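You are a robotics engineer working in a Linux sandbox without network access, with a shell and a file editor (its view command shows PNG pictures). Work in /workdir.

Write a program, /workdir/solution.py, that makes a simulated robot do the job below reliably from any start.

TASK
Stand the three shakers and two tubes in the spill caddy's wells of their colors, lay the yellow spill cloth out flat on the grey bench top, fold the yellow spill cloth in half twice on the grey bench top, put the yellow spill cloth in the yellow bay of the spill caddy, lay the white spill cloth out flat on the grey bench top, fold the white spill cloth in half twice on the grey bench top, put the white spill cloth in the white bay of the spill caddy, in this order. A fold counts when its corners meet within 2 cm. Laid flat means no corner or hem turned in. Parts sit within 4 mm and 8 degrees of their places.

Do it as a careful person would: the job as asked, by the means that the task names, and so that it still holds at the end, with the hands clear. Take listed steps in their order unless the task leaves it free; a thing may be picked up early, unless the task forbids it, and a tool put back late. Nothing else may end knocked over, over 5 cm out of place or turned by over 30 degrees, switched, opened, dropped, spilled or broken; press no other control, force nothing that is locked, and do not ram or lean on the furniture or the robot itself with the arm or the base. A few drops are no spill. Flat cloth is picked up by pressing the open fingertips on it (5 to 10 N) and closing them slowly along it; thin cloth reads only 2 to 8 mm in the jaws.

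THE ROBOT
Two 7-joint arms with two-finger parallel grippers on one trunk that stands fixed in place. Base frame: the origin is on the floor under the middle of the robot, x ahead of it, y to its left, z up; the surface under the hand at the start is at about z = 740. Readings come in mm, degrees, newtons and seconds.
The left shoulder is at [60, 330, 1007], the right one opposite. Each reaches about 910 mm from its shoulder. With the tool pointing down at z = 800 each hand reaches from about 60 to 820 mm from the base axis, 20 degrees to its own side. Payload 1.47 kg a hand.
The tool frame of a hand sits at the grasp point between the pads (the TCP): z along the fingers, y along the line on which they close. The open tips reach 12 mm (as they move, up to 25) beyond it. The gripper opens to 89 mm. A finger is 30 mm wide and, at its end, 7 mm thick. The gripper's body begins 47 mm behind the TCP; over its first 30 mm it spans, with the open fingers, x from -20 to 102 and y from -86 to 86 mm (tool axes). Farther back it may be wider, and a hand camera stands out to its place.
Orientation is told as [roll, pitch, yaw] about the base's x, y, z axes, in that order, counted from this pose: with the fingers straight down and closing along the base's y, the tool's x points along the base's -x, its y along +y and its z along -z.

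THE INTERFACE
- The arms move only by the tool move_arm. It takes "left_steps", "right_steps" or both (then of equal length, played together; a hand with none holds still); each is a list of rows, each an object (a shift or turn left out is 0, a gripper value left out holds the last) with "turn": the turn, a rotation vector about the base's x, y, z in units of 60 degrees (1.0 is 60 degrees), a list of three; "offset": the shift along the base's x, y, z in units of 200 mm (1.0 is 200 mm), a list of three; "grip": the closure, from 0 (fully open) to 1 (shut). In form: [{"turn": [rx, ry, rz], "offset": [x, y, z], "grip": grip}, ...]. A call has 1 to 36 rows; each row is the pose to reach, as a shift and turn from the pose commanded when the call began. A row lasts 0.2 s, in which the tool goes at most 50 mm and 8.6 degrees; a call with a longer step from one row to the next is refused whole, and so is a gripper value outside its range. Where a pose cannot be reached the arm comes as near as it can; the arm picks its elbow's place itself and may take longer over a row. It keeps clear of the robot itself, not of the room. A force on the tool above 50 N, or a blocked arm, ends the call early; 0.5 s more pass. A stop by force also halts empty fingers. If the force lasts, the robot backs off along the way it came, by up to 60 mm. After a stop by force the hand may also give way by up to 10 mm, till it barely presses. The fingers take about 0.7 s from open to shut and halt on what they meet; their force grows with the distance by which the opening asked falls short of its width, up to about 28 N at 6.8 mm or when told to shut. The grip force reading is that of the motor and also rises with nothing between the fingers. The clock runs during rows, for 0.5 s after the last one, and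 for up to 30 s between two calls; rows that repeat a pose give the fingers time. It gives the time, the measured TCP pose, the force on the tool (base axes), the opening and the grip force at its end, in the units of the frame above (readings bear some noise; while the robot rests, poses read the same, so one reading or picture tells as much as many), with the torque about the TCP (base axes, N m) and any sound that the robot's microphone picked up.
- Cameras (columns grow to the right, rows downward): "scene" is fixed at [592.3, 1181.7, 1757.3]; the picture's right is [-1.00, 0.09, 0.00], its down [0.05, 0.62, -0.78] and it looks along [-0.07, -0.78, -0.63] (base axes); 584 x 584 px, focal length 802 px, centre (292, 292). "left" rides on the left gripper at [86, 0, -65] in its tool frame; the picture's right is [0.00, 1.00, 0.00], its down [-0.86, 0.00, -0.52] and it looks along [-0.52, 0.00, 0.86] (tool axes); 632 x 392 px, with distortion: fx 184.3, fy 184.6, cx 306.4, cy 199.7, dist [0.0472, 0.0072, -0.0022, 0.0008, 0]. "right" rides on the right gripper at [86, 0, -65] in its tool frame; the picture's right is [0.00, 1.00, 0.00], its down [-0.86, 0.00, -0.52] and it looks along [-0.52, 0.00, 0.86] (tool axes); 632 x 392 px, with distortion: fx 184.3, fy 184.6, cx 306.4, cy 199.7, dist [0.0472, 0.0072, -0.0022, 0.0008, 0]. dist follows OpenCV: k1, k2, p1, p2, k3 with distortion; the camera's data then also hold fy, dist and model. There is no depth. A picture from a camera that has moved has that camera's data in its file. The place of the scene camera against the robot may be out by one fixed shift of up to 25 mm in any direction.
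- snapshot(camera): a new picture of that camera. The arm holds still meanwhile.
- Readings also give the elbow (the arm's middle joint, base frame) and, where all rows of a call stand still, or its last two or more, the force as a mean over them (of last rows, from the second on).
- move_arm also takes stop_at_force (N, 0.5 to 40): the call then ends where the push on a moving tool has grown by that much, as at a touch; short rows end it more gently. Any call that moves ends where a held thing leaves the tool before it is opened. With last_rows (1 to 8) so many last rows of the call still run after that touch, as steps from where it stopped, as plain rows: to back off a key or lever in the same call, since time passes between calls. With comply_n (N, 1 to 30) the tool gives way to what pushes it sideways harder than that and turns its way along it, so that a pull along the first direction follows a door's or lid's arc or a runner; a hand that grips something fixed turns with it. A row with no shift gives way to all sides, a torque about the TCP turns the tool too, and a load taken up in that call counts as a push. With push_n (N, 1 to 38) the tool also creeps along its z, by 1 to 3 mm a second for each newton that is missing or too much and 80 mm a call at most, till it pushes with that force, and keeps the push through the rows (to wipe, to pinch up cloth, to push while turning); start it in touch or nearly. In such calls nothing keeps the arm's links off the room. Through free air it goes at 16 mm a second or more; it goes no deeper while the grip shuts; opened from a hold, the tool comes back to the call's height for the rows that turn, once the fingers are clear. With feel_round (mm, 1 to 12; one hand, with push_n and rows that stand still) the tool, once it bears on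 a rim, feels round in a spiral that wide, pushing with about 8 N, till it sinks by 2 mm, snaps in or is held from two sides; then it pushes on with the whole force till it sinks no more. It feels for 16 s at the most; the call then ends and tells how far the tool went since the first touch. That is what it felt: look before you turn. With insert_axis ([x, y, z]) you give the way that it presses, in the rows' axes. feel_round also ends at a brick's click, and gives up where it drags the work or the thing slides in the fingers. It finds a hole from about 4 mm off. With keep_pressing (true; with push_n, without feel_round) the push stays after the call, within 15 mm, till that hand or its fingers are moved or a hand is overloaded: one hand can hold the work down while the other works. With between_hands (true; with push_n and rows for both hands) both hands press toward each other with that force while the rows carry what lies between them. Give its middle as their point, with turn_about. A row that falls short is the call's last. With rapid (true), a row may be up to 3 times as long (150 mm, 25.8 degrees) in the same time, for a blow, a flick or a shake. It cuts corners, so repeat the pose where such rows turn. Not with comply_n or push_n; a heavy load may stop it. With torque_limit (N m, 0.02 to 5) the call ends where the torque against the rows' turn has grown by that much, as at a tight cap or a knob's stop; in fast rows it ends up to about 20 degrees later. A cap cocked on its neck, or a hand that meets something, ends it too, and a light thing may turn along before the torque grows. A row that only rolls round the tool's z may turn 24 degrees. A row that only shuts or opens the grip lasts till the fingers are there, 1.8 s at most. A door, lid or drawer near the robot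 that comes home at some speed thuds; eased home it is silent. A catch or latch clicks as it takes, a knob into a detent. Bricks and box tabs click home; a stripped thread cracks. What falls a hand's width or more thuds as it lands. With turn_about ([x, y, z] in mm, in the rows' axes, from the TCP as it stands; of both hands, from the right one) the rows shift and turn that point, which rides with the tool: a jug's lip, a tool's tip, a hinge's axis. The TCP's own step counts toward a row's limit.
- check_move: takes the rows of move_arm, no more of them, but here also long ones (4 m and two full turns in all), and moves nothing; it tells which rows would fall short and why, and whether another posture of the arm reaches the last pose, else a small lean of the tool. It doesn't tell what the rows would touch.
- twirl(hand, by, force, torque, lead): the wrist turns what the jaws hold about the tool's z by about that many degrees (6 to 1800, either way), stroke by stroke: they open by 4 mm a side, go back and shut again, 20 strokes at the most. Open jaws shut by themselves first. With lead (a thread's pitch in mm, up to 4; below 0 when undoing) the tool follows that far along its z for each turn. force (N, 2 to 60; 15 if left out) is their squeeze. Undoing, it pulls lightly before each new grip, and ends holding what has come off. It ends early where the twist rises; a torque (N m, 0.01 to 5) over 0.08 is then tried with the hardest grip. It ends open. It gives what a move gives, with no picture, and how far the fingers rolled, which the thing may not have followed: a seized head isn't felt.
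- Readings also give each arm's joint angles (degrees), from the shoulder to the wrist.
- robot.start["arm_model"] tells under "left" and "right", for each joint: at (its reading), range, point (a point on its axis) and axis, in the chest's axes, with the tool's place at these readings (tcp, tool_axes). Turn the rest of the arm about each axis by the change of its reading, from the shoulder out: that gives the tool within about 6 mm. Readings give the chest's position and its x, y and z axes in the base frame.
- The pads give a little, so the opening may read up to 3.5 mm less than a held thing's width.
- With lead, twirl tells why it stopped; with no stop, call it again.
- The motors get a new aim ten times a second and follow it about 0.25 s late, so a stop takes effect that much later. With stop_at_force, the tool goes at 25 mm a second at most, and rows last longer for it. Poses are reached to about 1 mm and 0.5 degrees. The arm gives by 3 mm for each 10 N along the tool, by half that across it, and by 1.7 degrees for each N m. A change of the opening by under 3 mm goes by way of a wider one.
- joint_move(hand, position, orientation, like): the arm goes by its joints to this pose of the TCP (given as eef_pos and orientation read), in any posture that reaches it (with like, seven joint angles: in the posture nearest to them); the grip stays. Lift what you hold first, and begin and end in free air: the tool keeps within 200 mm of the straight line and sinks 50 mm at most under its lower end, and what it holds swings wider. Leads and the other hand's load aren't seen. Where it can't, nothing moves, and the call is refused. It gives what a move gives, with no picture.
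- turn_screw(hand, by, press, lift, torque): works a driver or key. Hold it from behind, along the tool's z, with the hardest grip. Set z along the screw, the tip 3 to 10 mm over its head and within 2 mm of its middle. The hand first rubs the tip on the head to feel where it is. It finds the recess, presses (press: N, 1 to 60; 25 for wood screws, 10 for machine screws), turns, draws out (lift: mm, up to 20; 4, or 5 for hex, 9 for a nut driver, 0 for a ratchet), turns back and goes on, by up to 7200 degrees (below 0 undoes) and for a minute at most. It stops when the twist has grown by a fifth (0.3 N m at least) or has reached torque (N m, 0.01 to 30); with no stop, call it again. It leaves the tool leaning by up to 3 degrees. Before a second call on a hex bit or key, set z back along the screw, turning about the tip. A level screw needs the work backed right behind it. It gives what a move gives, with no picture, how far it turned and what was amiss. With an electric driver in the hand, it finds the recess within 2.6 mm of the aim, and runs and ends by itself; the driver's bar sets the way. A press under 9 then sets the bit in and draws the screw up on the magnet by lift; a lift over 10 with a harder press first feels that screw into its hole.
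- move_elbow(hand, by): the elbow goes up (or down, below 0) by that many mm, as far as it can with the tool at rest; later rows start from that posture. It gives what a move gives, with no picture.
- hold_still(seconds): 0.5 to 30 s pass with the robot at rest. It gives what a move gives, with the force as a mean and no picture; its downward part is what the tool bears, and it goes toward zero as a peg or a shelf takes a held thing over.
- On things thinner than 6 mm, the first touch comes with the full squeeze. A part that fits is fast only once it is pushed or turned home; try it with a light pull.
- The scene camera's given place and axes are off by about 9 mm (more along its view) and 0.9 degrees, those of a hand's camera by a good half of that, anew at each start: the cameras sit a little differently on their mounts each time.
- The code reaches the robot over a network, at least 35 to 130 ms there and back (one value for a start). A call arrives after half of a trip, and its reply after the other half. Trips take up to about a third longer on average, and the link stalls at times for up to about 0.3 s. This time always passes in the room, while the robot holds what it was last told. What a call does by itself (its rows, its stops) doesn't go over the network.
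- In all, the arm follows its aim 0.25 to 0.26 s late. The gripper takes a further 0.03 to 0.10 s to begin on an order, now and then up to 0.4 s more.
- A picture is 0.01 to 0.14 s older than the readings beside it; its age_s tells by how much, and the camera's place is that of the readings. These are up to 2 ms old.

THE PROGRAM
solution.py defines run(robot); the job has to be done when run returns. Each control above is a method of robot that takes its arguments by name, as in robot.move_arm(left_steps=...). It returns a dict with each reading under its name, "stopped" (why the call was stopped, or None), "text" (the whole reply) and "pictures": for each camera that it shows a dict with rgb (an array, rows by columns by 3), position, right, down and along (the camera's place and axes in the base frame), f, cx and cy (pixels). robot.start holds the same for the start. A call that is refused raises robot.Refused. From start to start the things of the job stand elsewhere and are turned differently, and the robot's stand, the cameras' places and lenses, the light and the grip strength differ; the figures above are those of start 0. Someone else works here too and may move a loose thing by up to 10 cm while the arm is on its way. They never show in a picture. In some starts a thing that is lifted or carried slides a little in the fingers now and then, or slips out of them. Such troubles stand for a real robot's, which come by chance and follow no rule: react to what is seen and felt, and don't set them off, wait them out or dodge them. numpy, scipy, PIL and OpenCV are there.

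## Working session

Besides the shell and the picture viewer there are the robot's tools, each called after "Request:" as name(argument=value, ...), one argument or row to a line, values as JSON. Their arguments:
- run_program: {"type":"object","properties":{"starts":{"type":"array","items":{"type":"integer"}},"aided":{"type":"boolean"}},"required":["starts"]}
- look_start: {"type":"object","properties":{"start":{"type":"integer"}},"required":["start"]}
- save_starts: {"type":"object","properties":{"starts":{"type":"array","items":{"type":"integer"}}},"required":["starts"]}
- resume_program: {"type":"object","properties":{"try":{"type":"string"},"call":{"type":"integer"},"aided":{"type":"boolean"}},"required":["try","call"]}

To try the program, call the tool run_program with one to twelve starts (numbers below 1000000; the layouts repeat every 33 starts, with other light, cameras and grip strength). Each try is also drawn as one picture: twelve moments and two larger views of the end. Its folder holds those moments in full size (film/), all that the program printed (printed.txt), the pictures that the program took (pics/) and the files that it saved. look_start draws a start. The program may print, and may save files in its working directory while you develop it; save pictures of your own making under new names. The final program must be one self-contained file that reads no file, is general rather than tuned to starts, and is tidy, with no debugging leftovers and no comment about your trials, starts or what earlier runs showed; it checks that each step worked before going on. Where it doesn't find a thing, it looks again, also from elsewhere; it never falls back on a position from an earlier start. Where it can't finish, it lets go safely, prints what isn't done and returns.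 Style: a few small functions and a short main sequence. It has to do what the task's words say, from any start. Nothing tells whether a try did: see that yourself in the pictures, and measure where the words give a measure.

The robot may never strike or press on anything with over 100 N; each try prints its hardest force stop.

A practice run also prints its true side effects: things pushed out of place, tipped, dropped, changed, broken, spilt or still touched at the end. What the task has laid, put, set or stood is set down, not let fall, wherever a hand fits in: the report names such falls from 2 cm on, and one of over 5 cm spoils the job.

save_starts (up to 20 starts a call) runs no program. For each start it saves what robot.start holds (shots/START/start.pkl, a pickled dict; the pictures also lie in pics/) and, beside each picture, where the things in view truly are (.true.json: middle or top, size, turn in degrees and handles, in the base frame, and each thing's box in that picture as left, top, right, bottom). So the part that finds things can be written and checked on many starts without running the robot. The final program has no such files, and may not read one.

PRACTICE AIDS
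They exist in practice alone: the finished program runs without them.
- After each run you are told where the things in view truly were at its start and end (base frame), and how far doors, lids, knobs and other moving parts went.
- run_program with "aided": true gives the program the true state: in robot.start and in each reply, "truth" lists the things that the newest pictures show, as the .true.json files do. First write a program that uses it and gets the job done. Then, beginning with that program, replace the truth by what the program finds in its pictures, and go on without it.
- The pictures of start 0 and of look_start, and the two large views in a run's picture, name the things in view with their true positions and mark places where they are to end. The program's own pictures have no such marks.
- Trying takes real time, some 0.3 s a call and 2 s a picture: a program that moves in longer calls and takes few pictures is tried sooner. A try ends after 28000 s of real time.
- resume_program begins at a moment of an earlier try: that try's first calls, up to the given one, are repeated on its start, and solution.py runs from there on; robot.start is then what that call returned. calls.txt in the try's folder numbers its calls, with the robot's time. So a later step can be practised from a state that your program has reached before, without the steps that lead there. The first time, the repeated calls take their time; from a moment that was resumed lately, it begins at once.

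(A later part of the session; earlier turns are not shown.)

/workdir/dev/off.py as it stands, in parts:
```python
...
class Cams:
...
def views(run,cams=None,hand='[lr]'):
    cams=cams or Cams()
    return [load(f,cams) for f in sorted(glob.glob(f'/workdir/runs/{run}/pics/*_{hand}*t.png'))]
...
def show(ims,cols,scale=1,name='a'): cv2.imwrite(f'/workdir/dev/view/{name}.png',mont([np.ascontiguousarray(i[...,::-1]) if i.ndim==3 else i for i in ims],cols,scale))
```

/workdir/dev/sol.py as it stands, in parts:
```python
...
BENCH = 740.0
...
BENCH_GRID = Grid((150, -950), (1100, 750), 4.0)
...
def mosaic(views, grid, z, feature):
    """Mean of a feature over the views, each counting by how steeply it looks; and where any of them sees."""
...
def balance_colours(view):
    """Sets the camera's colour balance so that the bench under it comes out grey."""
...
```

```bash
cd /workdir; cat dev/parts/70_cloth.py dev/parts/80_fold.py
```

```text
# ---------------------------------------------------------------- handling a cloth

LAYER = 2.2                 # thickness of one layer of cloth
PINCH = 50.0                # opening from which a pleat is pinched up
ABOVE = 880.0
OUT, HOME = np.array([1.0, 0.0]), np.array([-1.0, 0.0])


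def tips_at(xy, height, turn, lean=(0.0, 0.0)):
    """The hand pose that has the middle between its fingertips at that height over the bench."""
    p = pose(xy, BENCH + 1 + height, turn, lean)
    p[:3] -= TIP * tool_axes(p)[:, 2]
    return p


def choose_zone(room, colour):
    """The middle of the free lane on the bench in which that cloth is laid out and folded."""
    xy = BENCH_GRID.xy[BENCH_GRID.xy[..., 0] < 680]
    right = max([room.low[1], *xy[beyond_caddy(room.caddy, xy) < 8][:, 1]])
    left = room.high[1] - (160 if colour == "yellow" else 20)
    y = (left + right) / 2 if left - right < 440 else np.clip(20, right + 220, left - 220)
    room.zone = np.array([room.low[0] + 200, y])


def holding(rig, hands):
    return all(rig.opening(hand) > 1.2 for hand in hands)


def keeping_still(side, least=10):
    """The stance for which the finger on that side stays where it is while the jaws move."""
    return lambda opening: pose(-np.array(side) * max(opening, least) / 2, 0, 0)


def withdraw(rig, hands):
    """Draws open fingers back along the tool, then up."""
    clear = {hand: rig.aim[hand] - [*(45 * tool_axes(rig.aim[hand])[:, 2]), 0, 0, 0] for hand in hands}
    rig.move({hand: [p, pose(p, max(ABOVE + 40, p[2]), p[3])] for hand, p in clear.items()}, step=25)


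def release(rig, hands, opening=PINCH, still=(0.0, 0.0)):
    """Lets go of the cloth, after lowering it if it still hangs from a hand."""
    aloft = [hand for hand in hands if holding(rig, [hand]) and rig.pose[hand][2] > BENCH + 85]
    if aloft:
        rig.move({hand: at_height(rig.aim[hand], ABOVE - 30) for hand in aloft}, step=25)
        rig.move({hand: at_height(rig.aim[hand], BENCH + 55) for hand in aloft}, step=12, stop_at_force=4)
    thickness = max(10, *(rig.opening(hand) for hand in hands))
    openings = [0, *np.linspace(thickness, opening, 6)[1:], opening] if any(still) else [opening]
    rig.fingers(hands, openings, keeping_still(still, thickness))
    withdraw(rig, hands)


def hover(rig, grips, width=PINCH):
    if len(grips) == 1:
        (hand, p), = grips.items()
        way = [at_height(p, TRAVEL - 30)] * (gap(p, rig.aim[hand]) > 150) + [at_height(p, ABOVE)]
        travel(rig, hand, way, opening=width)
    else:
        rig.move({hand: [at_height(p, TRAVEL - 30), at_height(p, ABOVE)] for hand, p in grips.items()}, opening=width, settle=1)


def pinch(rig, grips, width=PINCH, force=7, still=(0.0, 0.0)):
    """Pinches up a pleat under each hovering hand; a hand that comes up empty tries again, wider and harder."""
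    empty = dict(grips)
    for jaws, push in ((width, force), (width + 14, force + 3)):
        rig.move({hand: raised(p, 22) for hand, p in empty.items()}, step=25, settle=1, opening=jaws)
        rig.move(empty, step=6, stop_at_force=5)
        closing = np.linspace(jaws, 0, 9)[1:] if any(still) else [jaws / 2, 0]
        rig.fingers(list(empty), [jaws, jaws, jaws, *closing, 0], keeping_still(still), push_n=push)
        print("PINCH", jaws, push, [rig.opening(hand) for hand in grips])  #DEV
        empty = {hand: p for hand, p in grips.items() if not holding(rig, [hand])}
        if not empty:
            return True
        rig.move({hand: raised(rig.aim[hand], 24) for hand in empty})
    release(rig, list(grips))
    return False


def trail(end, direction, profile):
    """Poses that come to `end` in that direction; the profile gives how far back and how much higher each is."""
    return [end + [*(-back * direction), up, 0, 0, 0] for back, up in profile]


def laying_way(end, direction, hang, run):
    """Poses that brush cloth hanging that far below the fingers over the bench, and trail it to `end`."""
    return trail(end, direction, [(run, hang + 22), (run - 15, hang - 12), (hang + 10, hang - 28), (30, 16), (0, 0)])


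def easiest_grip(room, spots):
    """The handiest way to pinch at one of the (rating, spot, turn) given, as (hand, pose); or None."""
    options, obstacles = [], room.obstacles(None)
    for (rating, spot, turn), hand, flip, lean in itertools.product(spots, HANDS, (0, 180), (0, 15, 30)):
        p = tips_at(spot, LAYER + lean / 5, wrist_turn(hand, spot, turn + flip), lean * towards(bearing(hand, spot)))
        home = pose(room.zone, 900, p[3])
        reach = way_slack(hand, [p, at_height(p, TRAVEL - 30), home])
        if reach > 3 and room.inside(spot) > 30 and room.clearance(p, PINCH, obstacles) > 5:
            options.append((rating + lean / 20 - min(reach, 60) / 200, hand, p))
    return min(options, key=lambda option: option[0])[1:] if options else None


def slide_in(rig, room, outline):
    """Draws the cloth over the bench to the middle of the lane, by the rim that faces it."""
    way = room.zone + [20, 0] - outline.centre
    rim = next(d for d in range(0, 400, 2) if outline.depth(outline.centre + d * unit(way)) < 0)
    grip = easiest_grip(room, [(back / 30, outline.centre + (rim - back) * unit(way), heading(way) + 90) for back in (32, 60)])
    if grip is None:
        raise Trouble("the cloth is out of reach")
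    hand, p = grip
    hover(rig, {hand: p})
    if pinch(rig, {hand: p}):
        end = tips_at(p[:2] + way, 8, p[3])
        rig.move({hand: [raised(p, 10), raised(end, 4), end]}, step=30)
        release(rig, [hand], still=-unit(way))


def drag_out(rig, room, outline, corners):
    """Lifts the cloth by its best corner till it hangs free, and draws it out along the lane."""
    spots = []
    for corner in corners:
        inward = unit(corner.back + corner.ahead)
        spot = corner.place + inward * np.clip(27 / math.tan(math.radians(min(corner.angle, 120) / 2)) + 9, 32, 55)
        spots.append((doubt(corner) + room.chance.random() / 2, spot, heading(inward)))
    grip = easiest_grip(room, spots or [(0, outline.centre, 0)])
    if grip is None:
        raise Trouble("no corner of the cloth is within reach")
    hand, p = grip
    hover(rig, {hand: p})
    if not pinch(rig, {hand: p}):
        return
    x, y = room.low[0] + 85, room.zone[1]
    turn = wrist_turn(hand, room.zone, 90 * SIDE[hand])
    lift = [at_height(p, 860), at_height(p, 950), pose((x + 290, y), 1090, turn, (20, 0))]
    if rig.move({hand: lift}, step=35, settle=3):
        rig.move({hand: [pose((x + 300, y), 1070, turn, (20, 0)), pose((x + 40, y), 810, turn), tips_at((x, y), 8, turn)]}, step=28)
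    release(rig, [hand])


def doubt(corner):
    """Near zero for what looks like a free corner of the cloth; pointed tips mostly hide one."""
    return min(corner.flaw, 1.4 if corner.angle < 75 else 2.2)


def end_grip(outline, corner, side, chord, turning):
    """The spot nearest to a corner where both fingers, closing across the rim, stand on cloth; and the rim's way."""
    rim = side if side @ chord > 0.6 and corner.flaw < 1.5 else chord
    inward = turning * perp(rim)
    for along, deep in sorted(itertools.product(range(20, 84, 5), range(29, 60, 5)), key=lambda step: step[0] + 1.5 * step[1]):
        spot = corner.place + along * rim + deep * inward
        if all(outline.depth(spot + u * rim + v * inward) > 0 for u in (-8, 8) for v in (-25, 27)):
            return spot, heading(-rim)
    return None


def hem_way(room, turns, width, direction):
    """The ways of both hands that lay a hanging sheet down along the lane."""
    end = room.low[0] + (105 if direction[0] < 0 else 365)
    ways = {hand: laying_way(tips_at((end, room.zone[1] + SIDE[hand] * width / 2), 7, turns[hand]), direction, 216, 290)
            for hand in HANDS}
    for way in ways.values():
        way[0][4] = way[1][4] = 8.0 * (direction[0] < 0)
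    return ways


def edge_grips(room, outline, first, second):
    """Poses for both hands on the rim between two corners, their turns and the direction for laying it; or None.

    The sheet is laid toward the strip of cloth outside the grips, which would otherwise end up turned over.
    """
    chord = unit(second.place - first.place)
    ends = [end_grip(outline, first, first.ahead, chord, 1), end_grip(outline, second, second.back, -chord, -1)]
    if None in ends:
        return None
    width, obstacles = gap(ends[0][0], ends[1][0]), room.obstacles(None)
    for flips in ((0, 0), (180, 0), (0, 180)):
        splay = np.clip((135 + sum(flips) / 3.6 - width) / 3, 0, 20)
        for order, direction in sorted(((ends, HOME), (ends[::-1], OUT)), key=lambda way: way[0][1][0][1] - way[0][0][0][1] + 30 * way[1][0]):
            line = unit(order[0][0] - order[1][0])
            swing = wrap(90 - heading(line))
            grips, turns = {}, {}
            for hand, (spot, outward), flip in zip(HANDS, order, flips):
                grips[hand] = tips_at(spot, LAYER + splay / 5, wrist_turn(hand, spot, outward + flip), -splay * SIDE[hand] * line)
                turns[hand] = grips[hand][3] + swing + wrap(90 * SIDE[hand] + flip - grips[hand][3] - swing)
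            ways = hem_way(room, turns, max(width, 170), direction)
            if abs(swing) < 120 and splay < 20 and all(
                    way_slack(hand, [grips[hand], at_height(grips[hand], TRAVEL - 30), *ways[hand]]) > 0
                    and room.clearance(grips[hand], PINCH, obstacles) > 5 for hand in HANDS):
                return grips, turns, direction
    return None


def find_hem(room, outline):
    """A plan for lifting the cloth by the two corners that most likely end one hem, or None."""
    rated = []
    for first, second in itertools.permutations(outline.corners, 2):
        length = gap(first.place, second.place)
        outside = (first.place - outline.between(first, second)) @ perp(unit(second.place - first.place))
        if 150 < length < 285 and outside.max() < 45:
            odd = doubt(first) + doubt(second) + abs(length - SHEET + 5) / 35 + (outside.max() - outside.min()) / 25
            rated.append((odd + room.chance.random() / 2, first, second))
    plans = (edge_grips(room, outline, first, second) for _, first, second in sorted(rated, key=lambda pair: pair[0]))
    return next((plan for plan in plans if plan is not None), None)


def lay_out(rig, room, grips, turns, direction):
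    """Lifts the cloth by one hem with both hands, draws the hem taut and lays the sheet down."""
    hover(rig, grips)
    if not pinch(rig, grips, force=6):
        return
    start = hem_way(room, turns, gap(*grips.values()), direction)
    for hand, way in start.items():
        way[0][5] = -SIDE[hand] * np.linalg.norm(grips[hand][4:])
    if rig.move({hand: [at_height(grips[hand], 900), start[hand][0]] for hand in HANDS}, step=30, settle=3):
        rig.move({hand: way[0] for hand, way in hem_way(room, turns, SHEET - 20, direction).items()}, step=2.5, stop_at_force=1.5)
        width = gap(*rig.aim.values()) - 12
        print("taut", gap(*grips.values()), width, rig.force(LEFT), rig.force(RIGHT), direction, grips)  #DEV
        rig.move(hem_way(room, turns, width, direction), step=25)
    release(rig, HANDS, still=-direction)


def is_flat(outline, least_side):
    _, _, length, width = outline.box()
    square = len(outline.corners) == 4 and all(corner.flaw < 1.5 and corner.angle < 106 for corner in outline.corners)
    return square and width > SHEET - 12 and outline.area > max(0.95 * length * width, least_side ** 2)


def flatten(rig, room, colour):
    """Lays the cloth out by its hems till it is flat; where that does not help, draws it out by one corner."""
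    areas = []
    for _ in range(14):
        outline = see_cloth(rig, room, colour)
        if is_flat(outline, SHEET - 9.5 - 0.6 * sum(area > 0.88 * SHEET ** 2 for area in areas)):
            return outline
        areas.append(outline.area)
        stuck = len(areas) > 3 and areas[-1] < min(1.08 * max(areas[-4:-1]), 0.75 * SHEET ** 2)
        plan = None if stuck else find_hem(room, outline)
        if gap(outline.centre, room.zone) > 160:
            P["tag"] = "slide"  #DEV
            slide_in(rig, room, outline)
        elif plan is None:
            P["tag"] = "drag"  #DEV
            drag_out(rig, room, outline, outline.corners)
            areas.clear()
        else:
            P["tag"] = "lay"  #DEV
            lay_out(rig, room, *plan)
        room.cloths[colour] = room.zone + [30, 0]
    raise Trouble(f"the {colour} cloth does not lie flat")


# ---------------------------------------------------------------- folding

FINGER = 7.0                # thickness of a fingertip
Pack = collections.namedtuple("Pack", "outline end hem corner top size")


def first_fold(rig, room, outline):
    """Pinches a ridge along the sheet's middle line, lifts it till both halves hang, and trails them down."""
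    corners = np.array([corner.place for corner in outline.corners])
    middles = (corners + np.roll(corners, 1, 0)) / 2
    line = max(middles - np.roll(middles, 2, 0), key=lambda v: v[1])
    reach = np.linalg.norm(line) / 2 - 34
    grips, ways = {}, {}
    for hand in HANDS:
        spot = corners.mean(0) + SIDE[hand] * reach * unit(line) - P.get("off1", 4) * perp(unit(line))
        grips[hand] = tips_at(spot, LAYER, wrist_turn(hand, spot, heading(SIDE[hand] * line)))
        end = tips_at((room.low[0] + 115, room.zone[1] + SIDE[hand] * reach), 13, 90 * SIDE[hand])
        ways[hand] = laying_way(end, HOME, 92, 230)
    hover(rig, grips)
    if pinch(rig, grips):
        if rig.move({hand: [raised(p, 125), raised(ways[hand][0], 12)] for hand, p in grips.items()}, step=20, settle=2):
            rig.move(ways, step=20)
        release(rig, HANDS, 36)


def side_towards(outline, direction):
    """The outward direction of that side of the cloth which most nearly faces this way."""
    long = outline.box()[1]
    return max((long, -long, perp(long), -perp(long)), key=lambda side: side @ direction)


def easy_turn(rig, hand, xy, direction):
    """Of the two turns that put the jaws square to that direction, the handier one."""
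    turns = (wrist_turn(hand, xy, direction + flip) for flip in (90, -90))
    return min(turns, key=lambda turn: abs(turn - bearing(hand, xy)) + 0.2 * abs(turn - rig.aim[hand][3]))


def straddle(hold, out, height, drop, turn):
    """The stance with one fingertip on `hold` at that height, and the other one farther `out`, lower by `drop`."""
    def stance(opening):
        span = max(opening, 2.4 * abs(drop), 10) + FINGER
        tilt = math.degrees(math.asin(drop / span))
        return tips_at(hold + out * (span - FINGER) / 2, height - drop * (1 - FINGER / span) / 2, turn, -tilt * out)
    return stance


def press_evenly(rig, hand, hold, out, height, drop, turn, jaws, force):
    """Sets both fingertips down and tilts the hand till they share the push; returns the stance that does so."""
    stance = straddle(hold, out, height, drop, turn)
    rig.move({hand: raised(stance(jaws), 24)}, step=25, settle=2, opening=jaws)
    idle_force, idle_moment = rig.force(hand), rig.moment(hand)
    rig.move({hand: raised(stance(jaws), -3)}, step=6, stop_at_force=5)
    rig.fingers([hand], [jaws] * 4, push_n=force)
    for _ in range(3):
        push = rig.force(hand) - idle_force
        moment = 1000 * (rig.moment(hand) - idle_moment) - np.cross(TIP * tool_axes(rig.pose[hand])[:, 2], push)
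        share = np.clip(moment[:2] @ -perp(out) / max(push[2], 3) / (jaws + FINGER) * 2, -1, 1)
        print(f"share {share:.2f} drop {drop:.1f} z {rig.pose[hand][2] - stance(jaws)[2]:.1f}", push)  #DEV
        if abs(share) < 0.55:
            break
        drop -= 1.2 * share
        level = straddle(hold, out, height, drop, turn)
        rig.play({hand: [rig.aim[hand] + level(jaws) - stance(jaws)] * 5}, [jaws] * 5, push_n=force)
        stance = level
    return stance


def pinch_rim(rig, hand, rim, out, span, layers, turn):
    """Holds the cloth down `span` inside its rim, and gathers all its layers up from outside with the other finger."""
    jaws, thickness = span + 7, layers * LAYER
    hover(rig, {hand: tips_at(rim + (7 - span) / 2 * out, 0, turn)}, jaws)
    stance = press_evenly(rig, hand, rim - span * out, out, thickness, thickness + P.get("drop", 1.0), turn, jaws, P.get("force", 10))
    rig.fingers([hand], [jaws, *np.linspace(jaws, 0, 11)[1:], 0], stance, push_n=P.get("force", 10))
    print("RIM", span, layers, rig.opening(hand), rig.reply[hand + "_grip_force"])  #DEV
    return holding(rig, [hand])


def second_fold(rig, outline, span=45, lean=40, height=26, over=0, aside=0):
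    """Takes the strip by its right end and turns it over onto the left end."""
    middle, _, length, _ = outline.box()
    out = side_towards(outline, (0, -1))
    middle = middle + aside * perp(out)
    turn = easy_turn(rig, LEFT, middle, heading(out))
    if pinch_rim(rig, LEFT, middle + out * length / 2, out, span, 2, turn):
        P["own"](rig, LEFT, "pinched")  #DEV
        start, end = length / 2 - span + 5, span + 5 - over - length / 2
        arc = ((start - 5, 28, -0.2), (0.55 * start, 58, 0.15), (0, 68, 0.5), (0.6 * end, 55, 0.8), (end, height, 1))
        rig.move({LEFT: [tips_at(middle + out * along, up, turn, out * lean * share) for along, up, share in arc]}, step=14, settle=2)
        P["own"](rig, LEFT, "end")  #DEV
    release(rig, [LEFT], 42, out * math.cos(math.radians(lean)))


def top_corner(view, corner, end, hem):
    """The corner of the uppermost layer: where the shade first falls off, going outward from the pack's middle."""
    steps = np.arange(-64, 16, 0.6)
    places = corner + steps[:, None, None] * end + steps[None, :, None] * hem
    rgb, top = view.sample(np.dstack([places, np.full(places.shape[:2], BENCH + 10)]))
    for axis, blur in enumerate(((1.2, 3.5), (3.5, 1.2))):
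        shade = ndimage.gaussian_filter(np.log(rgb[..., :2].mean(-1)), blur)
        top &= ~np.maximum.accumulate(ndimage.correlate1d(shade, [1, 0, 0, 0, 0, -1, 0], axis) > 0.07, axis)
    cells = places[biggest_blob(ndimage.binary_opening(top, np.ones((11, 11))))]
    P["close"] = (rgb, top)  #DEV
    return cells[np.argmax(cells @ (end + hem))] + 2 * (end + hem) if len(cells) else corner - 64 * (end + hem)


def close_look(rig, xy, direction):
    """A picture from low over xy, with the camera on that side of the hand if the arm allows."""
    choices = (camera_over(xy, BENCH + 170, wrist_turn(RIGHT, xy, direction + swing), lean)
               for lean in (17, 30) for swing in (0, 90, -90, 180))
    p = max(choices, key=lambda p: min(slack(RIGHT, p), 15))
    travel(rig, RIGHT, [at_height(p, 930), p], opening=FULL_OPEN)
    return rig.look(RIGHT)


def nearer_hand(xy):
    return RIGHT if gap(xy, shoulder(RIGHT)) < 660 else LEFT


def see_pack(rig, room, colour, end, hem):
    """The twice folded cloth, whose open sides face roughly those ways."""
    outline = see_cloth(rig, room, colour)
    end, hem = side_towards(outline, end), side_towards(outline, hem)
    near = outline.points[np.linalg.norm(outline.points - outline.points[np.argmax(outline.points @ (end + hem))], axis=1) < 30]
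    corner = (near @ end).max() * end + (near @ hem).max() * hem
    spot = corner + 25 * (end + hem)
    top = top_corner(close_look(rig, spot, heading(end + hem)), corner, end, hem)
    return Pack(outline, end, hem, corner, top, np.ptp(outline.points @ np.c_[end, hem], axis=0))


def slide_top(rig, pack, by):
    """Pins the lower layers' end with one finger, and slides the uppermost layer toward it with the other."""
    beside = pack.top - 24 * pack.hem
    reach = next((d for d in range(60) if pack.outline.depth(beside + d * pack.end) < 0), 0)
    hold = beside + (reach - 6) * pack.end
    hand, jaws = nearer_hand(hold), 52
    turn = easy_turn(rig, hand, hold, heading(pack.end))
    hover(rig, {hand: tips_at(hold - pack.end * jaws / 2, 0, turn)}, jaws)
    stance = press_evenly(rig, hand, hold, -pack.end, 3 * LAYER, -LAYER, turn, jaws, P.get("slideforce", 6))
    rig.fingers([hand], [*np.linspace(jaws, jaws - by, 1 + max(1, int(by / 4))), jaws - by, jaws - by], stance, push_n=P.get("slideforce", 6))
    P["own"](rig, hand, "slid")  #DEV
    withdraw(rig, [hand])


def pull_top(rig, spot, way, by, layers):
    """Pinches the uppermost layer alone and draws it that way."""
    hand = nearer_hand(spot)
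    p = tips_at(spot, layers * LAYER, easy_turn(rig, hand, spot, heading(way)))
    hover(rig, {hand: p})
    if pinch(rig, {hand: p}, force=6, still=-way):
        rig.move({hand: rig.aim[hand] + [*(by * way), 4, 0, 0, 0]}, step=6, settle=1)
        P["own"](rig, hand, "pulled")  #DEV
        release(rig, [hand], still=-way)


def lift_pack(rig, hand, rim, out, reach, span, turn):
    """Takes all four layers by that rim and lifts till they hang; tells whether that worked."""
    if pinch_rim(rig, hand, rim, out, span, 4, turn):
        way = [tips_at(rim - out * (span + back), up, turn) for back, up in ((2, 45), (37, 2 * reach - span + 30))]
        if rig.move({hand: way}, step=14, settle=3):
            P["own"](rig, hand, "hang")  #DEV
            return True
    release(rig, [hand], span + 5, -out)
    return False


def pack_way(middle, out, reach, span, turn, floor, slant=np.zeros(2)):
    """Poses that lay a hanging pack down round that middle, its held side ending toward `out`."""
    hang, run = 2 * reach - span, reach - span + 8
    profile = ((run + 62, hang + 26, 0), (run + 62, hang - 2, 0), (run + 35, hang - 12, 5), (22, 38, 15), (0, 14, 15))
    return [tips_at(middle + out * (run - back), floor + up, turn, slant - lean * out) for back, up, lean in profile]


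def bay_ways(room, colour, reach, span, flip):
    """The ways to lay a pack into its bay with the hand's camera on that side of it, as (cost, out, poses)."""
    middle, obstacles = bay_middle(room, colour), room.obstacles(None)
    ahead = towards(bearing(RIGHT, middle))
    for quarter, lean in itertools.product(range(4), (0, 10, 20, 30, 40)):
        out = towards(room.caddy[2] + 90 * quarter)
        way = pack_way(middle, out, reach, span, wrist_turn(RIGHT, middle, heading(out) + flip), FLOOR - BENCH, lean * ahead)
        spare = way_slack(RIGHT, [at_height(way[0], 940), *way])
        if spare > 0:
            free = min(room.clearance(way[-1] + [*(14 * out), 0, 0, 0, 0], span + 5, obstacles), *(room.clearance(p, 20, obstacles) for p in way))
            if free > 1:
                yield lean * (0.2 + abs(ahead @ perp(out)) + max(ahead @ out, 0)) / 10 - min(spare, 20) / 20 - min(free, 10) / 10, out, way


def bay_middle(room, colour):
    return on_caddy(room.caddy, BAYS[colour], FLOOR)[:2]


def stow(rig, room, colour, pack, span=45, aside=10):
    """Lifts the folded cloth by its crease and lays it into its bay."""
    out, middle, reach = -pack.hem, pack.outline.box()[0], pack.size[1] / 2
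    rim = middle + out * reach + aside * pack.end
    plans = [(cost, turn, side, way) for flip in (90, -90) for turn in [wrist_turn(RIGHT, rim, heading(out) + flip)]
             if way_slack(RIGHT, [tips_at(rim - out * span / 2, up, turn, -15 * out) for up in (0, 150)]) > -5
             for cost, side, way in bay_ways(room, colour, reach, span, flip)]
    if not plans:
        raise Trouble(f"the {colour} bay is out of reach")
    _, turn, side, way = min(plans, key=lambda plan: plan[0])
    way = [p + [*(aside * (pack.end @ perp(out)) * perp(side)), 0, 0, 0, 0] for p in way]
    print("bay", turn, side, way[0])  #DEV
    if lift_pack(rig, RIGHT, rim, out, reach, span, turn):
        if rig.move({RIGHT: [at_height(rig.aim[RIGHT], 965), at_height(way[0], 965)]}, step=30, settle=2):
            rig.move({RIGHT: way}, step=14)
        release(rig, [RIGHT], span + 5, -side)
```

```bash
cd /workdir; cat solution.py dev/devx.py dev/dbg.py
```

```text
import sys; sys.path.insert(0,'/workdir/dev')
from sol import *
from dbg import *
from devx import *
FOLDS=[dict(span=45,lean=38),dict(span=32,lean=38),dict(span=45,lean=48,height=28,aside=20),dict(span=26,lean=45,height=22,aside=15),dict(span=38,lean=48,height=24,over=6),dict(span=38,lean=38,height=26,aside=32)]
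MOVES=[('crease',45,0),('crease',45,22),('crease',32,0),('end',48,25),('hem',45,30),('crease',58,10),('crease',32,30)]
def cycle(rig,room,colour,n,j):
    o=flatten(rig,room,colour); print('FLAT')
    first_fold(rig,room,o); P['tag']='fold1'; room.cloths[colour]=np.array([room.low[0]+170,room.zone[1]]); o=see_cloth(rig,room,colour)
    if not (243<o.box()[2]<264 and o.box()[3]<137): print('BADFOLD1'); return None
    ends(rig,o,'f1')
    if (n//6+j)%4==3:
        hem=side_towards(o,OUT); e=perp(hem); c=o.points[np.argmax(o.points@(e+hem))]
        pull_top(rig,c-38*e-28*hem,e,12,2); P['tag']='shear'; o=see_cloth(rig,room,colour); ends(rig,o,'sh'); print('SHEAR')
    f=(n+j)%6; print('FOLD',f,FOLDS[f]); second_fold(rig,o,**FOLDS[f])
    k,lag=record(rig,room,colour,perp(OUT),OUT,f'fold{f}')
    if max(k.size)>165: return k
    for way in (['slide','pull'],['pull','slide'])[(n//3+j)%2]:
        if 11<lag[0]<45:
            if way=='slide': slide_top(rig,k,min(lag[0]-5,22))
            else: pull_top(rig,k.top-35*k.end-24*k.hem,k.end,lag[0]-3,4)
            k,lag=record(rig,room,colour,k.end,k.hem,way)
    touch(rig,k)
    for m in range(2):
        if max(k.size)>155: break
        q=(n+2*j+3*m)%7; side,span,off=MOVES[q]; out,across={'crease':(-k.hem,k.end),'end':(k.end,k.hem),'hem':(k.hem,k.end)}[side]
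        shift(rig,room,k,out,span,across*off); room.cloths[colour]=room.zone
        k,lag=record(rig,room,colour,k.end,k.hem,f'{side}{span}+{off}')
        if np.linalg.norm(lag)<26: touch(rig,k)
    return k
def run(robot):
    np.set_printoptions(precision=1,suppress=True,linewidth=250)
    s=Spy(robot); rig=Rig(s); room=Room(); n=start_no()
    try:
        first_survey(rig,room)
        print('bench',room.low,room.high,'caddy',room.caddy,'mount',rig.mount[RIGHT])
        stock_bottles(rig,room); print('BOTTLES DONE')
        for ci,colour in enumerate(BAYS):
            choose_zone(room,colour); print('zone',room.zone); P['tag']='first'
            for j in range(3):
                k=cycle(rig,room,colour,n,2*ci+j)
                if k is None: continue
                if j>0 or time.time()-s.t0>3000: break
                rise(rig); drag_out(rig,room,k.outline,[min(k.outline.corners,key=lambda c:gap(c.place,k.corner))]); P['tag']='undo'
            if ci==0:
                stow(rig,room,colour,k)
                w=look_at(rig,RIGHT,bay_middle(room,colour),1000,0); save(np.clip(w.sample(Grid.around(bay_middle(room,colour),110,.78).at(752))[0],0,255).astype('u1')[::-1,::-1,::-1],'bay')
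        print('DONE')
    except Exception: print(traceback.format_exc())
from sol import *
import glob
def save(im,tag): cv2.imwrite(f's_{len(glob.glob("s_*.png")):02d}_{tag}.png',im)
def own(rig,hand,tag):
    v=rig.look(hand); u,w=v.pixels(rig.pose[hand][:3]+tool_axes(rig.pose[hand])[:,2]*40).astype(int)
    im=np.pad(v.rgb,((150,150),(150,150),(0,0)))[w-110+150:w+60+150,u-130+150:u+130+150,::-1].astype('u1').copy(); cv2.putText(im,tag,(2,12),0,.45,(0,0,255),1); save(im,'own'+tag)
def probe(rig,xy,d):
    h=nearer_hand(xy); p=pose(xy,792,easy_turn(rig,h,xy,d))
    if gap(p,rig.aim[h])>20 or rig.aim[h][2]>800: travel(rig,h,[at_height(rig.aim[h],max(830,rig.aim[h][2])),at_height(p,830),p],opening=0)
    else: rig.move({h:[at_height(rig.aim[h],792),p]},settle=1)
    rig.move({h:at_height(p,760)},step=3,stop_at_force=2); z,f=rig.pose[h][2],rig.force(h)[2]
    rig.fingers([h],[0,0,0],push_n=4); z2,f2=rig.pose[h][2],rig.force(h)[2]
    return z2-TIP-BENCH,f'{z-TIP-BENCH:.1f}@{f:.0f}/{z2-TIP-BENCH:.1f}@{f2:.0f}'
P['own']=own
def record(rig,room,colour,end,hem,tag):
    P['tag']=tag; k=see_pack(rig,room,colour,end,hem); lag=(k.corner-k.top)@np.c_[k.end,k.hem]; rgb,top=P['close']
    im=np.clip(rgb*150/np.median(rgb[:40,:40,1]),0,255).astype('u1'); px=lambda p:tuple(int(v) for v in (((p-k.corner)@np.c_[k.end,k.hem]+64)/.6)[::-1])
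    cv2.circle(im,px(k.top),2,(0,0,255),-1); cv2.circle(im,px(k.corner),2,(255,0,0),-1); im=im[::-1,::-1,::-1].transpose(1,0,2).copy()
    cv2.putText(im,tag,(1,118),0,.36,(0,0,160),1); cv2.putText(im,f'{k.size[0]:.0f}x{k.size[1]:.0f} {lag[0]:.0f},{lag[1]:.0f}',(1,130),0,.36,(0,0,160),1); save(im,'pack')
    print('PACK',len(glob.glob('s_*.png'))-1,colour,tag,f'size {k.size[0]:.1f} {k.size[1]:.1f} lag {lag[0]:.1f} {lag[1]:.1f}'); return k,lag
def touch(rig,k):
    diag=unit(k.end+k.hem); out=[]
    for d in (14,22):
        h,t=probe(rig,k.corner+diag*(7-d),heading(diag)); out.append(f'{d}:{t}')
        if h>8.5: break
    print('TOUCH',*out); rise(rig)
def ends(rig,o,tag):
    hem=side_towards(o,OUT)
    for e in (perp(hem),-perp(hem)):
        c=o.points[np.argmax(o.points@(e+hem))]; spot=c+25*(e+hem); t=top_corner(close_look(rig,spot,heading(e+hem)),c,e,hem); rgb=P['close'][0]
        im=np.clip(rgb*150/np.median(rgb[:40,:40,1]),0,255).astype('u1')[::-1,::-1,::-1].transpose(1,0,2).copy(); cv2.putText(im,tag+'LR'[int(e[1]<0)],(1,130),0,.36,(0,0,160),1); save(im,'strip')
    rise(rig)
def shift(rig,room,k,out,span,aside):
    middle=k.outline.box()[0]; reach=((k.outline.points-middle)@out).max(); rim=middle+aside+out*reach; h=nearer_hand(rim); turn=easy_turn(rig,h,rim,heading(out))
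    if lift_pack(rig,h,rim,out,reach,span,turn):
        rig.move({h:pack_way(room.zone+[-25,0]+aside,out,reach,span,turn,0)},step=14); release(rig,[h],span+5,-out)
"""wraps the robot for logging; redirects prints to log.txt"""
import sys,os,time,json,traceback,numpy as np
class Spy:
    def __init__(s,robot):
        s.r=robot; s.Refused=robot.Refused; s.start=robot.start; s.n=0; s.t=0; s.t0=time.time(); s.truth={}; s.quiet=False
        s.keep(robot.start)
        s.out=sys.stdout; sys.stdout=open('log.txt','w',buffering=1)
    def keep(s,r):
        for t in r.get('truth',[]): s.truth[t['name']]=t
    def __getattr__(s,name):
        def call(**kw):
            r=getattr(s.r,name)(**kw); s.n+=1; s.keep(r); s.t=r.get('t',s.t)
            if name=='snapshot': print(f'   #{s.n} snap',(sorted(__import__('glob').glob('pics/*.png')) or [kw['camera']])[-1]); return r
            hs=[h for h in ('left','right') if h+'_steps' in kw or kw.get('hand')==h]
            o={k:v for k,v in kw.items() if not k.endswith('_steps')}
            if 't' in r:
                print(f"   #{s.n} t={r['t']} rt={time.time()-s.t0:.0f}",name if name!='move_arm' else '',o or '',*[f"{h[0].upper()}{len(kw.get(h+'_steps',[]))} {r[h+'_eef_pos']} {r[h+'_orientation']} F{r[h+'_contact_force']} w{r[h+'_opening']} g{r[h+'_grip_force']} J{[round(j) for j in r[h+'_joint angles']]} E{[round(j) for j in r[h+'_elbow']]}" for h in hs])
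            for l in r['text'].split('\n'):
                if not l.startswith(('t:','left_','right_','chest','left joints','right joints')): print('   TEXT',l[:260])
            return r
        return call
def start_no(): return int(os.getcwd().split('start')[-1])
```

```bash
cd /workdir; cat dev/lg.sh; grep -v "^   " runs/016_start129/log.txt | cut -c1-330 | head -24; grep -v "^   " runs/016_start129/log.txt | tail -12 | cut -c1-200
```

```text
#!/bin/sh
# lg.sh run from to : compact log
sed -n "${2:-1},${3:-9999}p" /workdir/runs/$1/log.txt | sed -E 's/ J\[[^]]*\]//g; s/ E\[[^]]*\]//g; s/ rt=[0-9]+//; s/array//g; s/^ +//; s/, /,/g' | cut -c1-${4:-200}
bench [206.  82.] [698. 406.] caddy [ 476.1 -381.1   96.1] mount [-2.6 -2.1 -7.  -0.5 -0.  -0.3]
transfer ('orange', False) {'green': None, 'black': None, 'purple': None, 'blue': None, 'orange': array([595.4, 139. ])} ('left', array([595.4, 139. , 820. , -94.6,  -3.9, -47.8]), array([374. , 202. , 820. , -97.2,  -6. , -47.6]))
seen orange None [-94.6  -3.9 -47.8]
transfer None {'green': None, 'black': None, 'purple': None, 'blue': None, 'orange': array([358.4, 122.4])} None
transfer ('black', False) {'green': None, 'black': array([579.2, 282.7]), 'purple': None, 'blue': None, 'orange': array([334.7, 140.8])} ('left', array([579.2, 282.7, 805. , -95.2,  -0. ,  -0. ]), array([374. , 266. , 805. , -11.5,   0. ,  -0. ]))
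seen black None [-95.2  -0.   -0. ]
transfer None {'green': None, 'black': None, 'purple': None, 'blue': None, 'orange': array([287.7, 113.7])} None
transfer None {'green': None, 'black': array([669.5, 268.9,   0. ]), 'purple': None, 'blue': None, 'orange': array([359.3, 114.9])} None
fallen black [557.8 316.2 284. ] 0.48790615797042847 left [557.8 316.2 767.  104.    0.    0. ]
transfer None {'green': None, 'black': None, 'purple': None, 'blue': None, 'orange': array([621. , 116.8])} None
transfer None {'green': None, 'black': None, 'purple': None, 'blue': None, 'orange': array([287.1, 130.1])} None
transfer None {'green': None, 'black': None, 'purple': None, 'blue': None, 'orange': array([333.9, 154.3])} None
transfer ('orange', False) {'green': None, 'black': None, 'purple': None, 'blue': None, 'orange': array([332.5, 144. ])} ('left', array([332.5, 144. , 820. , -94.3,  -3.6, -47.9]), array([406. , 170. , 820. , -99.8,  -8.2, -47.3]))
seen orange None [-94.3  -3.6 -47.9]
transfer None {'green': None, 'black': None, 'purple': None, 'blue': None, 'orange': array([632.7, 113.8])} None
transfer None {'green': None, 'black': None, 'purple': None, 'blue': None, 'orange': array([359.3, 114.8])} None
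transfer None {'green': None, 'black': None, 'purple': None, 'blue': None, 'orange': array([623.7, 115.4])} None
transfer None {'green': None, 'black': None, 'purple': None, 'blue': None, 'orange': array([245.5, 125.8])} None
transfer None {'green': None, 'black': None, 'purple': None, 'blue': None, 'orange': array([638.3, 259.5])} None
transfer None {'green': None, 'black': None, 'purple': None, 'blue': None, 'orange': array([618.6, 120.4])} None
transfer None {'green': None, 'black': None, 'purple': None, 'blue': None, 'orange': array([286.9, 121.9])} None
transfer None {'green': None, 'black': None, 'purple': None, 'blue': None, 'orange': array([635.7, 261.5])} None
transfer None {'green': None, 'black': None, 'purple': None, 'blue': None, 'orange': array([622.3, 116.3])} None
transfer None {'green': None, 'black': None, 'purple': None, 'blue': None, 'orange': array([629.5, 114.4])} None
transfer None {'green': None, 'black': None, 'purple': None, 'blue': None, 'orange': array([239.6, 126.3])} None
transfer None {'green': None, 'black': array([514.4, 301.4, 280. ]), 'purple': None, 'blue': None, 'orange': array([637.7, 259.5])} None
fallen black [398.4 415.6  76. ] 0.4478905200958252 left [403.7 437.  771.   76.   -7.3 -29.1]
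transfer None {'green': None, 'black': None, 'purple': None, 'blue': None, 'orange': array([619.7, 118.4])} None
transfer None {'green': None, 'black': None, 'purple': None, 'blue': None, 'orange': array([287.1, 130.3])} None
transfer None {'green': None, 'black': None, 'purple': None, 'blue': None, 'orange': array([647.6, 260. ])} None
transfer None {'green': None, 'black': None, 'purple': None, 'blue': None, 'orange': array([627.3, 114.4])} None
Traceback (most recent call last):
  File "solution.py", line 37, in run
  File "/workdir/dev/sol.py", line 967, in stock_bottles
sol.Trouble: not in their wells: green, black, purple, blue, orange
```

```bash
cd /workdir; for s in 126 134; do echo == $s; grep -E "^(SEE|FLAT|BAD|FOLD|zone|PINCH|taut)" runs/016_start$s/log.txt | cut -c1-150 | tail -42 | grep -v PINCH; done
```

```text
== 126
SEE 13 yellow undo 1 [378.5  77.6] side 157.5 box 242.6 142.5 [(106, 1.1), (86, 0.3), (108, 1.3), (82, 1.2), (85, 0.9)]
taut 191.424659505589 215.90035103088368 [ 0.6 -0.7 -0.1] [-0.3  1.   0.2] [1. 0.] {'left': array([284.7,  53.4, 767.7,  72.9,   0. ,   0. ]), 'right'
SEE 14 yellow lay 2 [514.3  22.3] side 193.9 box 253.0 210.2 [(92, 0.6), (78, 1.6), (102, 0.9), (126, 2.4), (88, 0.3)]
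taut 191.95162842195958 188.20089909888017 [-0.1 -1.1 -0.4] [ 0.   1.2 -0.4] [-1.  0.] {'left': array([429. ,  80.8, 767.7, 112.7,   0. ,  -0. ]), 'ri
SEE 15 yellow lay 1 [368.5  12.8] side 222.7 box 252.0 214.4 [(66, 4.0), (87, 0.7), (89, 0.3), (87, 0.2)]
taut 211.3089739159794 201.3023441033877 [-0.5 -2.8 -0.4] [0.1 2.6 0.3] [1. 0.] {'left': array([435.8, 117.3, 767.7,  94.9,   0. ,  -0. ]), 'right': a
SEE 16 yellow lay 2 [500.9  39.8] side 213.0 box 251.4 201.0 [(87, 0.7), (59, 4.4), (84, 0.7), (88, 0.6)]
SEE 17 yellow drag 1 [380.1  81.4] side 170.7 box 271.5 177.6 [(89, 0.9), (90, 0.4), (48, 7.1), (112, 1.6)]
taut 153.33258838576796 145.9062063378131 [-0.4 -3.5  0.1] [ 0.7  2.5 -0.2] [1. 0.] {'left': array([439.9, 167.5, 767.7,  76.2,  -0. ,  -0. ]), 'right
SEE 18 yellow lay 2 [527.8   0. ] side 174.8 box 326.3 169.7 [(43, 7.8), (98, 0.7), (31, 10.4)]
taut 169.2965359955277 156.95221217847373 [-0.2 -1.1  0.6] [ 0.2  1.1 -0.5] [-1.  0.] {'left': array([427.6, -60.3, 769. ,   6.8,   7.3,   0.8]), 'rig
SEE 19 yellow lay 1 [370.7   7.8] side 218.4 box 252.4 238.5 [(88, 0.4), (88, 0.5), (90, 0.2), (44, 6.7)]
taut 195.85854625648258 190.602467902047 [ 0.1 -2.3 -0.4] [0.7 1.6 0.9] [1. 0.] {'left': array([414.4, 105.5, 767.7, 116. ,   0. ,  -0. ]), 'right': a
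SEE 20 yellow lay 2 [493.7  31.5] side 237.0 box 250.9 237.0 [(90, 0.3), (77, 1.8), (93, 0.3), (86, 0.5)]
taut 208.45059271354341 199.30059157513026 [ 0.4 -3.5  0.9] [0.1 3.6 0.6] [-1.  0.] {'left': array([410. , 140. , 767.7,  89.9,   0. ,  -0. ]), 'right
SEE 21 yellow lay 1 [377.6  12.5] side 239.5 box 248.2 245.8 [(72, 1.7), (89, 0.6), (90, 0.3), (98, 0.6)]
taut 207.34357981863002 199.10116058420903 [ 0.2 -3.6 -0.1] [ 1.3  3.  -0.2] [1. 0.] {'left': array([465. , 109. , 767.7,  90. ,  -0. ,  -0. ]), 'righ
SEE 22 yellow lay 2 [499.9  34.8] side 230.0 box 250.8 221.2 [(90, 0.3), (91, 0.6), (88, 0.3), (88, 0.6)]
taut 197.09198249584801 190.8029832127723 [-0.3 -0.8 -0.1] [ 0.4  0.7 -0.1] [1. 0.] {'left': array([582. , 128.3, 767.7,  87.2,  -0. ,  -0. ]), 'right
SEE 23 yellow lay 2 [492.7  29.5] side 220.7 box 250.9 220.4 [(91, 0.4), (82, 1.1), (77, 1.6), (88, 0.5)]
taut 209.3249328630352 196.10002402690873 [ 0.  -2.6  0.7] [0.1 3.  0.5] [-1.  0.] {'left': array([424.7, 132.5, 767.7,  89.2,   0. ,  -0. ]), 'right'
SEE 24 yellow lay 1 [380.7  23.2] side 224.5 box 249.3 217.1 [(80, 1.4), (90, 0.4), (88, 0.2), (71, 1.7)]
taut 206.9585934047462 199.80944266014205 [-0.8 -2.4 -0.8] [ 0.5  3.3 -0.3] [1. 0.] {'left': array([440.4, 132.6, 767.7,  97.6,   0. ,  -0. ]), 'right
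SEE 25 yellow lay 2 [501.3  27. ] side 230.0 box 253.5 220.4 [(89, 0.7), (98, 0.6), (87, 0.1), (85, 0.6)]
taut 181.79203024657122 171.9914400182791 [-0.1 -0.5 -0.4] [-0.4  1.7  0.1] [-1.  0.] {'left': array([592.1, 112.2, 768. ,  -3.6,  -1.5,   0.1]), 'rig
SEE 26 yellow lay 1 [387.  21.] side 221.9 box 233.8 225.9 [(83, 1.3), (80, 1.3), (93, 0.5), (70, 3.2)]
taut 187.12542210125304 182.30064333398386 [-0.3 -0.4 -0.5] [ 0.4  1.  -0.3] [1. 0.] {'left': array([298. , 101.3, 767.7,  -3.3,   0. ,  -0. ]), 'righ
== 134
FOLD 2 {'span': 45, 'lean': 48, 'height': 28, 'aside': 20}
SEE 13 yellow fold2 1 [363.8 170.3] side 129.7 box 142.5 126.5 [(105, 1.2), (89, 0.7), (84, 0.5)]
SEE 14 yellow crease45+22 1 [369.9  98.9] side 131.9 box 145.8 129.6 [(98, 0.8), (91, 0.9), (84, 0.6)]
SEE 15 yellow hem45+30 1 [369.2 105.8] side 135.7 box 152.4 131.0 [(117, 1.9), (105, 1.0), (93, 0.5), (88, 0.3)]
SEE 16 yellow undo 1 [405.  126.2] side 180.0 box 300.3 151.3 [(71, 1.7), (111, 2.1), (93, 1.0), (129, 2.6)]
SEE 17 yellow drag 1 [403.2  62.6] side 145.1 box 303.7 116.8 [(113, 1.5), (49, 4.5), (35, 8.3)]
SEE 18 yellow drag 1 [356.8 132.2] side 148.8 box 225.4 134.6 [(66, 3.4), (117, 1.8), (115, 1.7), (133, 2.8), (115, 2.0)]
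taut 150.92031567811395 164.80282803168055 [ 0.2 -0.5  0. ] [ 0.2  0.8 -0.3] [1. 0.] {'left': array([270.7, 134.3, 769.9,  10.6,  15.5,   2.9]), 'righ
SEE 19 yellow lay 2 [514.5 101.2] side 177.5 box 231.0 187.6 [(89, 0.3), (84, 1.0), (107, 1.6), (103, 0.9)]
taut 174.40236863085295 218.14004258277177 [-0.7  0.3  0.4] [0.1 0.3 0.2] [-1.  0.] {'left': array([506.6, 195.9, 767.7,  75.8,  -0. ,  -0. ]), 'right
SEE 20 yellow lay 1 [336.7  90.8] side 160.3 box 281.5 164.2 [(64, 3.6), (89, 0.4), (116, 2.3), (87, 0.1), (157, 4.3), (159, 4.4)]
taut 198.80642125173117 218.12003128802152 [ 0.7 -0.9  0.4] [-0.2  0.3  0. ] [-1.  0.] {'left': array([307.8, 214.8, 767.7,  97.4,   0. ,  -0. ]), 'ri
SEE 21 yellow lay 1 [331.4  72.4] side 176.7 box 340.8 175.7 [(30, 10.9), (86, 0.4), (40, 7.7)]
SEE 22 yellow drag 1 [376.4  73.3] side 148.0 box 177.8 158.5 [(115, 2.2), (108, 2.0), (81, 1.1), (93, 0.4), (126, 2.5)]
taut 142.9529652947663 140.10029585770042 [ 0.1 -1.2  0.8] [-0.4  2.7 -0.1] [-1.  0.] {'left': array([423.6, 128.6, 770.2,  12.6, -16.1, -10.9]), 'rig
SEE 23 yellow lay 1 [295.4  93.4] side 150.3 box 213.8 159.0 [(101, 1.1), (127, 2.6), (171, 8.8), (149, 3.8), (92, 0.5), (35, 8.8)]
taut 159.80178615411887 155.90190588554975 [-0.2 -0.7 -0.3] [1.3 1.4 0.2] [-1.  0.] {'left': array([296.2, 178.3, 769.5,  71.9,  -3.8, -11.1]), 'right
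SEE 24 yellow lay 1 [320.8 100.5] side 149.6 box 219.7 145.2 [(66, 3.3), (103, 1.1), (120, 2.1), (145, 3.5), (89, 0.1)]
taut 146.43124640060603 140.11186672971968 [ 0.9 -3.  -0.4] [ 0.8  2.8 -0.1] [-1.  0.] {'left': array([294.7, 173.1, 767.7,  93.2,  -0. ,  -0. ]), 'ri
SEE 25 yellow lay 1 [305.3  88.6] side 133.5 box 225.4 126.6 [(46, 5.4), (98, 1.1), (144, 3.5), (85, 0.7)]
SEE 26 yellow drag 1 [321.6  57.3] side 145.7 box 176.4 157.4 [(93, 1.5), (107, 1.2), (89, 0.6), (125, 2.5)]
SEE 27 yellow drag 1 [411.5 123.5] side 166.3 box 277.2 151.0 [(41, 4.8), (125, 2.3), (92, 0.6), (135, 2.9), (132, 2.8)]
taut 196.45346093481388 216.30219009023983 [ 0.4 -1.5  0.2] [-0.6  0.6 -0.1] [-1.  0.] {'left': array([293.7, 103.4, 767.7,  -2.6,   0. ,  -0. ]), 'ri
SEE 28 yellow lay 1 [329.   95.9] side 185.5 box 254.3 223.8 [(135, 2.9), (69, 3.5), (94, 0.9), (105, 1.1)]
taut 186.67312167755716 182.10257597466347 [ 0.5  0.4 -0.8] [-0.5  0.1 -1.2] [1. 0.] {'left': array([413.8, 109.1, 767.7,  47.6,  -0. ,  -0. ]), 'righ
SEE 29 yellow lay 2 [476.5  98.8] side 227.1 box 248.7 227.3 [(90, 0.2), (85, 0.5), (90, 1.1), (94, 0.6)]
```

```bash
cd /workdir; cat dev/off.py dev/t12.py dev/mont.py; ls runs/016_start129/pics | head -30; ls runs/016_start129
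```

```text
import sys,glob,json,cv2,pickle,os; sys.path.insert(0,'/workdir/dev')
from sol import *
from mont import mont
class Cams:
    def __init__(s): s.mount={h:np.zeros(6) for h in HANDS}; s.balance={h:np.ones(3) for h in HANDS}
def load(path,cams=None,opening=88.6):
    p=json.load(open(path[:-4]+'.json')); p={k:(np.array(v) if isinstance(v,list) else v) for k,v in p.items()}
    p['rgb']=cv2.imread(path)[...,::-1].copy(); h=path[:-4].split('_')[-1]; cams=cams or Cams()
    A=np.stack([p['right'],p['down'],p['along']],1)@np.array([[0,-.8558,-.5172],[1,0,0],[0,-.5172,.8558]]).T
    lean=unit(A[:2,2])*math.degrees(math.acos(np.clip(-A[2,2],-1,1))); t=-heading(tool_axes(pose((0,0),0,0,lean)).T@A[:,0])
    v=View(p,cams.mount[h],cams.balance[h],np.array([*(p['position']-A@CAMERA_IN_TOOL),t,*lean]),opening); v.hand=h; v.path=path; return v
def views(run,cams=None,hand='[lr]'):
    cams=cams or Cams()
    return [load(f,cams) for f in sorted(glob.glob(f'/workdir/runs/{run}/pics/*_{hand}*t.png'))]
def truth(s):
    T={}
    for c in ('scene','left','right'):
        for t in json.load(open(f'/workdir/shots/{s%33}/pics/000_{c}.true.json'))['things']: T[t['name']]=t
    return T
def show(ims,cols,scale=1,name='a'): cv2.imwrite(f'/workdir/dev/view/{name}.png',mont([np.ascontiguousarray(i[...,::-1]) if i.ndim==3 else i for i in ims],cols,scale))
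from off import *
np.set_printoptions(precision=0,suppress=True)
def room_of(s):
    T=truth(s); r=Room(); b=T['grey bench top']; r.low=np.array(b['top'][:2])-[395,596]; r.high=np.array(b['top'][:2])+[395,596]
    y,w=(np.array(T[c+' bay of the spill caddy']['top'][:2],float) for c in BAYS); u=-perp(unit(w-y)); r.caddy=np.array([*((y+w)/2+30*u),heading(u)]); r.seated=set(BOTTLES); return r
if __name__=='__main__':
  for s in range(33):
    r=room_of(s); out=[]
    for c in BAYS:
        choose_zone(r,c); turns={LEFT:90,RIGHT:-90}
        sl=[min(way_slack(h,hem_way(r,turns,205,d)[h]) for h in HANDS) for d in (HOME,OUT)]
        xy=on_caddy(r.caddy,BAYS[c],0)[:2]; ob=r.obstacles(None); res=[]
        for k in range(4):
            for lean in (0,10,20,30,40):
                t=wrist_turn(RIGHT,xy,r.caddy[2]+90*k); p=pose(xy,782,t,lean*towards(bearing(RIGHT,xy)))
                if way_slack(RIGHT,[p,at_height(p,930)])>0: break
            res.append(f'{lean}/{r.clearance(p,60,ob):.0f}')
        out.append(f'z{r.zone[1]:4.0f} lay {sl[0]:.0f} {sl[1]:.0f} bay {xy} '+' '.join(res))
    print(s,' | '.join(out))
import sys, numpy as np, cv2
def mont(ims, cols, scale=1.0):
    ims=[cv2.resize(i,None,fx=scale,fy=scale,interpolation=cv2.INTER_AREA if scale<1 else cv2.INTER_CUBIC) if scale!=1 else i for i in ims]
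    h=max(i.shape[0] for i in ims); w=max(i.shape[1] for i in ims)
    rows=(len(ims)+cols-1)//cols
    out=np.zeros((rows*h,cols*w,3),np.uint8)
    for k,i in enumerate(ims):
        if i.ndim==2: i=cv2.cvtColor(i,cv2.COLOR_GRAY2BGR)
        out[k//cols*h:k//cols*h+i.shape[0],k%cols*w:k%cols*w+i.shape[1]]=i
    return out
if __name__=='__main__':
    out,cols,scale=sys.argv[1],int(sys.argv[2]),float(sys.argv[3])
    ims=[]
    for f in sys.argv[4:]:
        i=cv2.imread(f); cv2.putText(i,f[-28:],(4,16),0,0.5,(0,0,255),1); ims.append(i)
    cv2.imwrite(out,mont(ims,cols,scale))
000_left.json
000_left.png
000_right.json
000_right.png
000_scene.json
000_scene.png
005_left.json
005_left.png
006_right.json
006_right.png
008_left.json
008_left.png
009_right.json
009_right.png
012_left.json
012_left.png
013_right.json
013_right.png
018_right.json
018_right.png
022_right.json
022_right.png
027_right.json
027_right.png
031_left.json
031_left.png
032_right.json
032_right.png
034_left.json
034_left.png
calls.txt
film
film.png
log.txt
pics
printed.txt
solution.py
```

```bash
cd /workdir/dev; cat > t19.py <<'E'
from off import *
c=Cams(); V=views('016_start129',c)[2:8]
for v in V[-2:]: balance_colours(v)
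print(c.balance)
im=np.dstack([mosaic(V,BENCH_GRID,BENCH,lambda r:r[...,k])[0] for k in range(3)]).clip(0,255).astype('u1')
g=(mosaic(V,BENCH_GRID,BENCH,looks_like_bench)[0]*255).astype('u1')
w=(np.clip(mosaic(V,BENCH_GRID,BENCH,warmth)[0]*1000+128,0,255)).astype('u1')
show([im[::-1,::-1],g[::-1,::-1],w[::-1,::-1]]+[cv2.resize(v.rgb.astype('u1'),(426,238)) for v in V],3,1)
E
python3 t19.py
```

```text
{'left': array([0.98957545, 0.98811185, 1.02257001]), 'right': array([1.09171247, 1.11786437, 0.81939483])}
```

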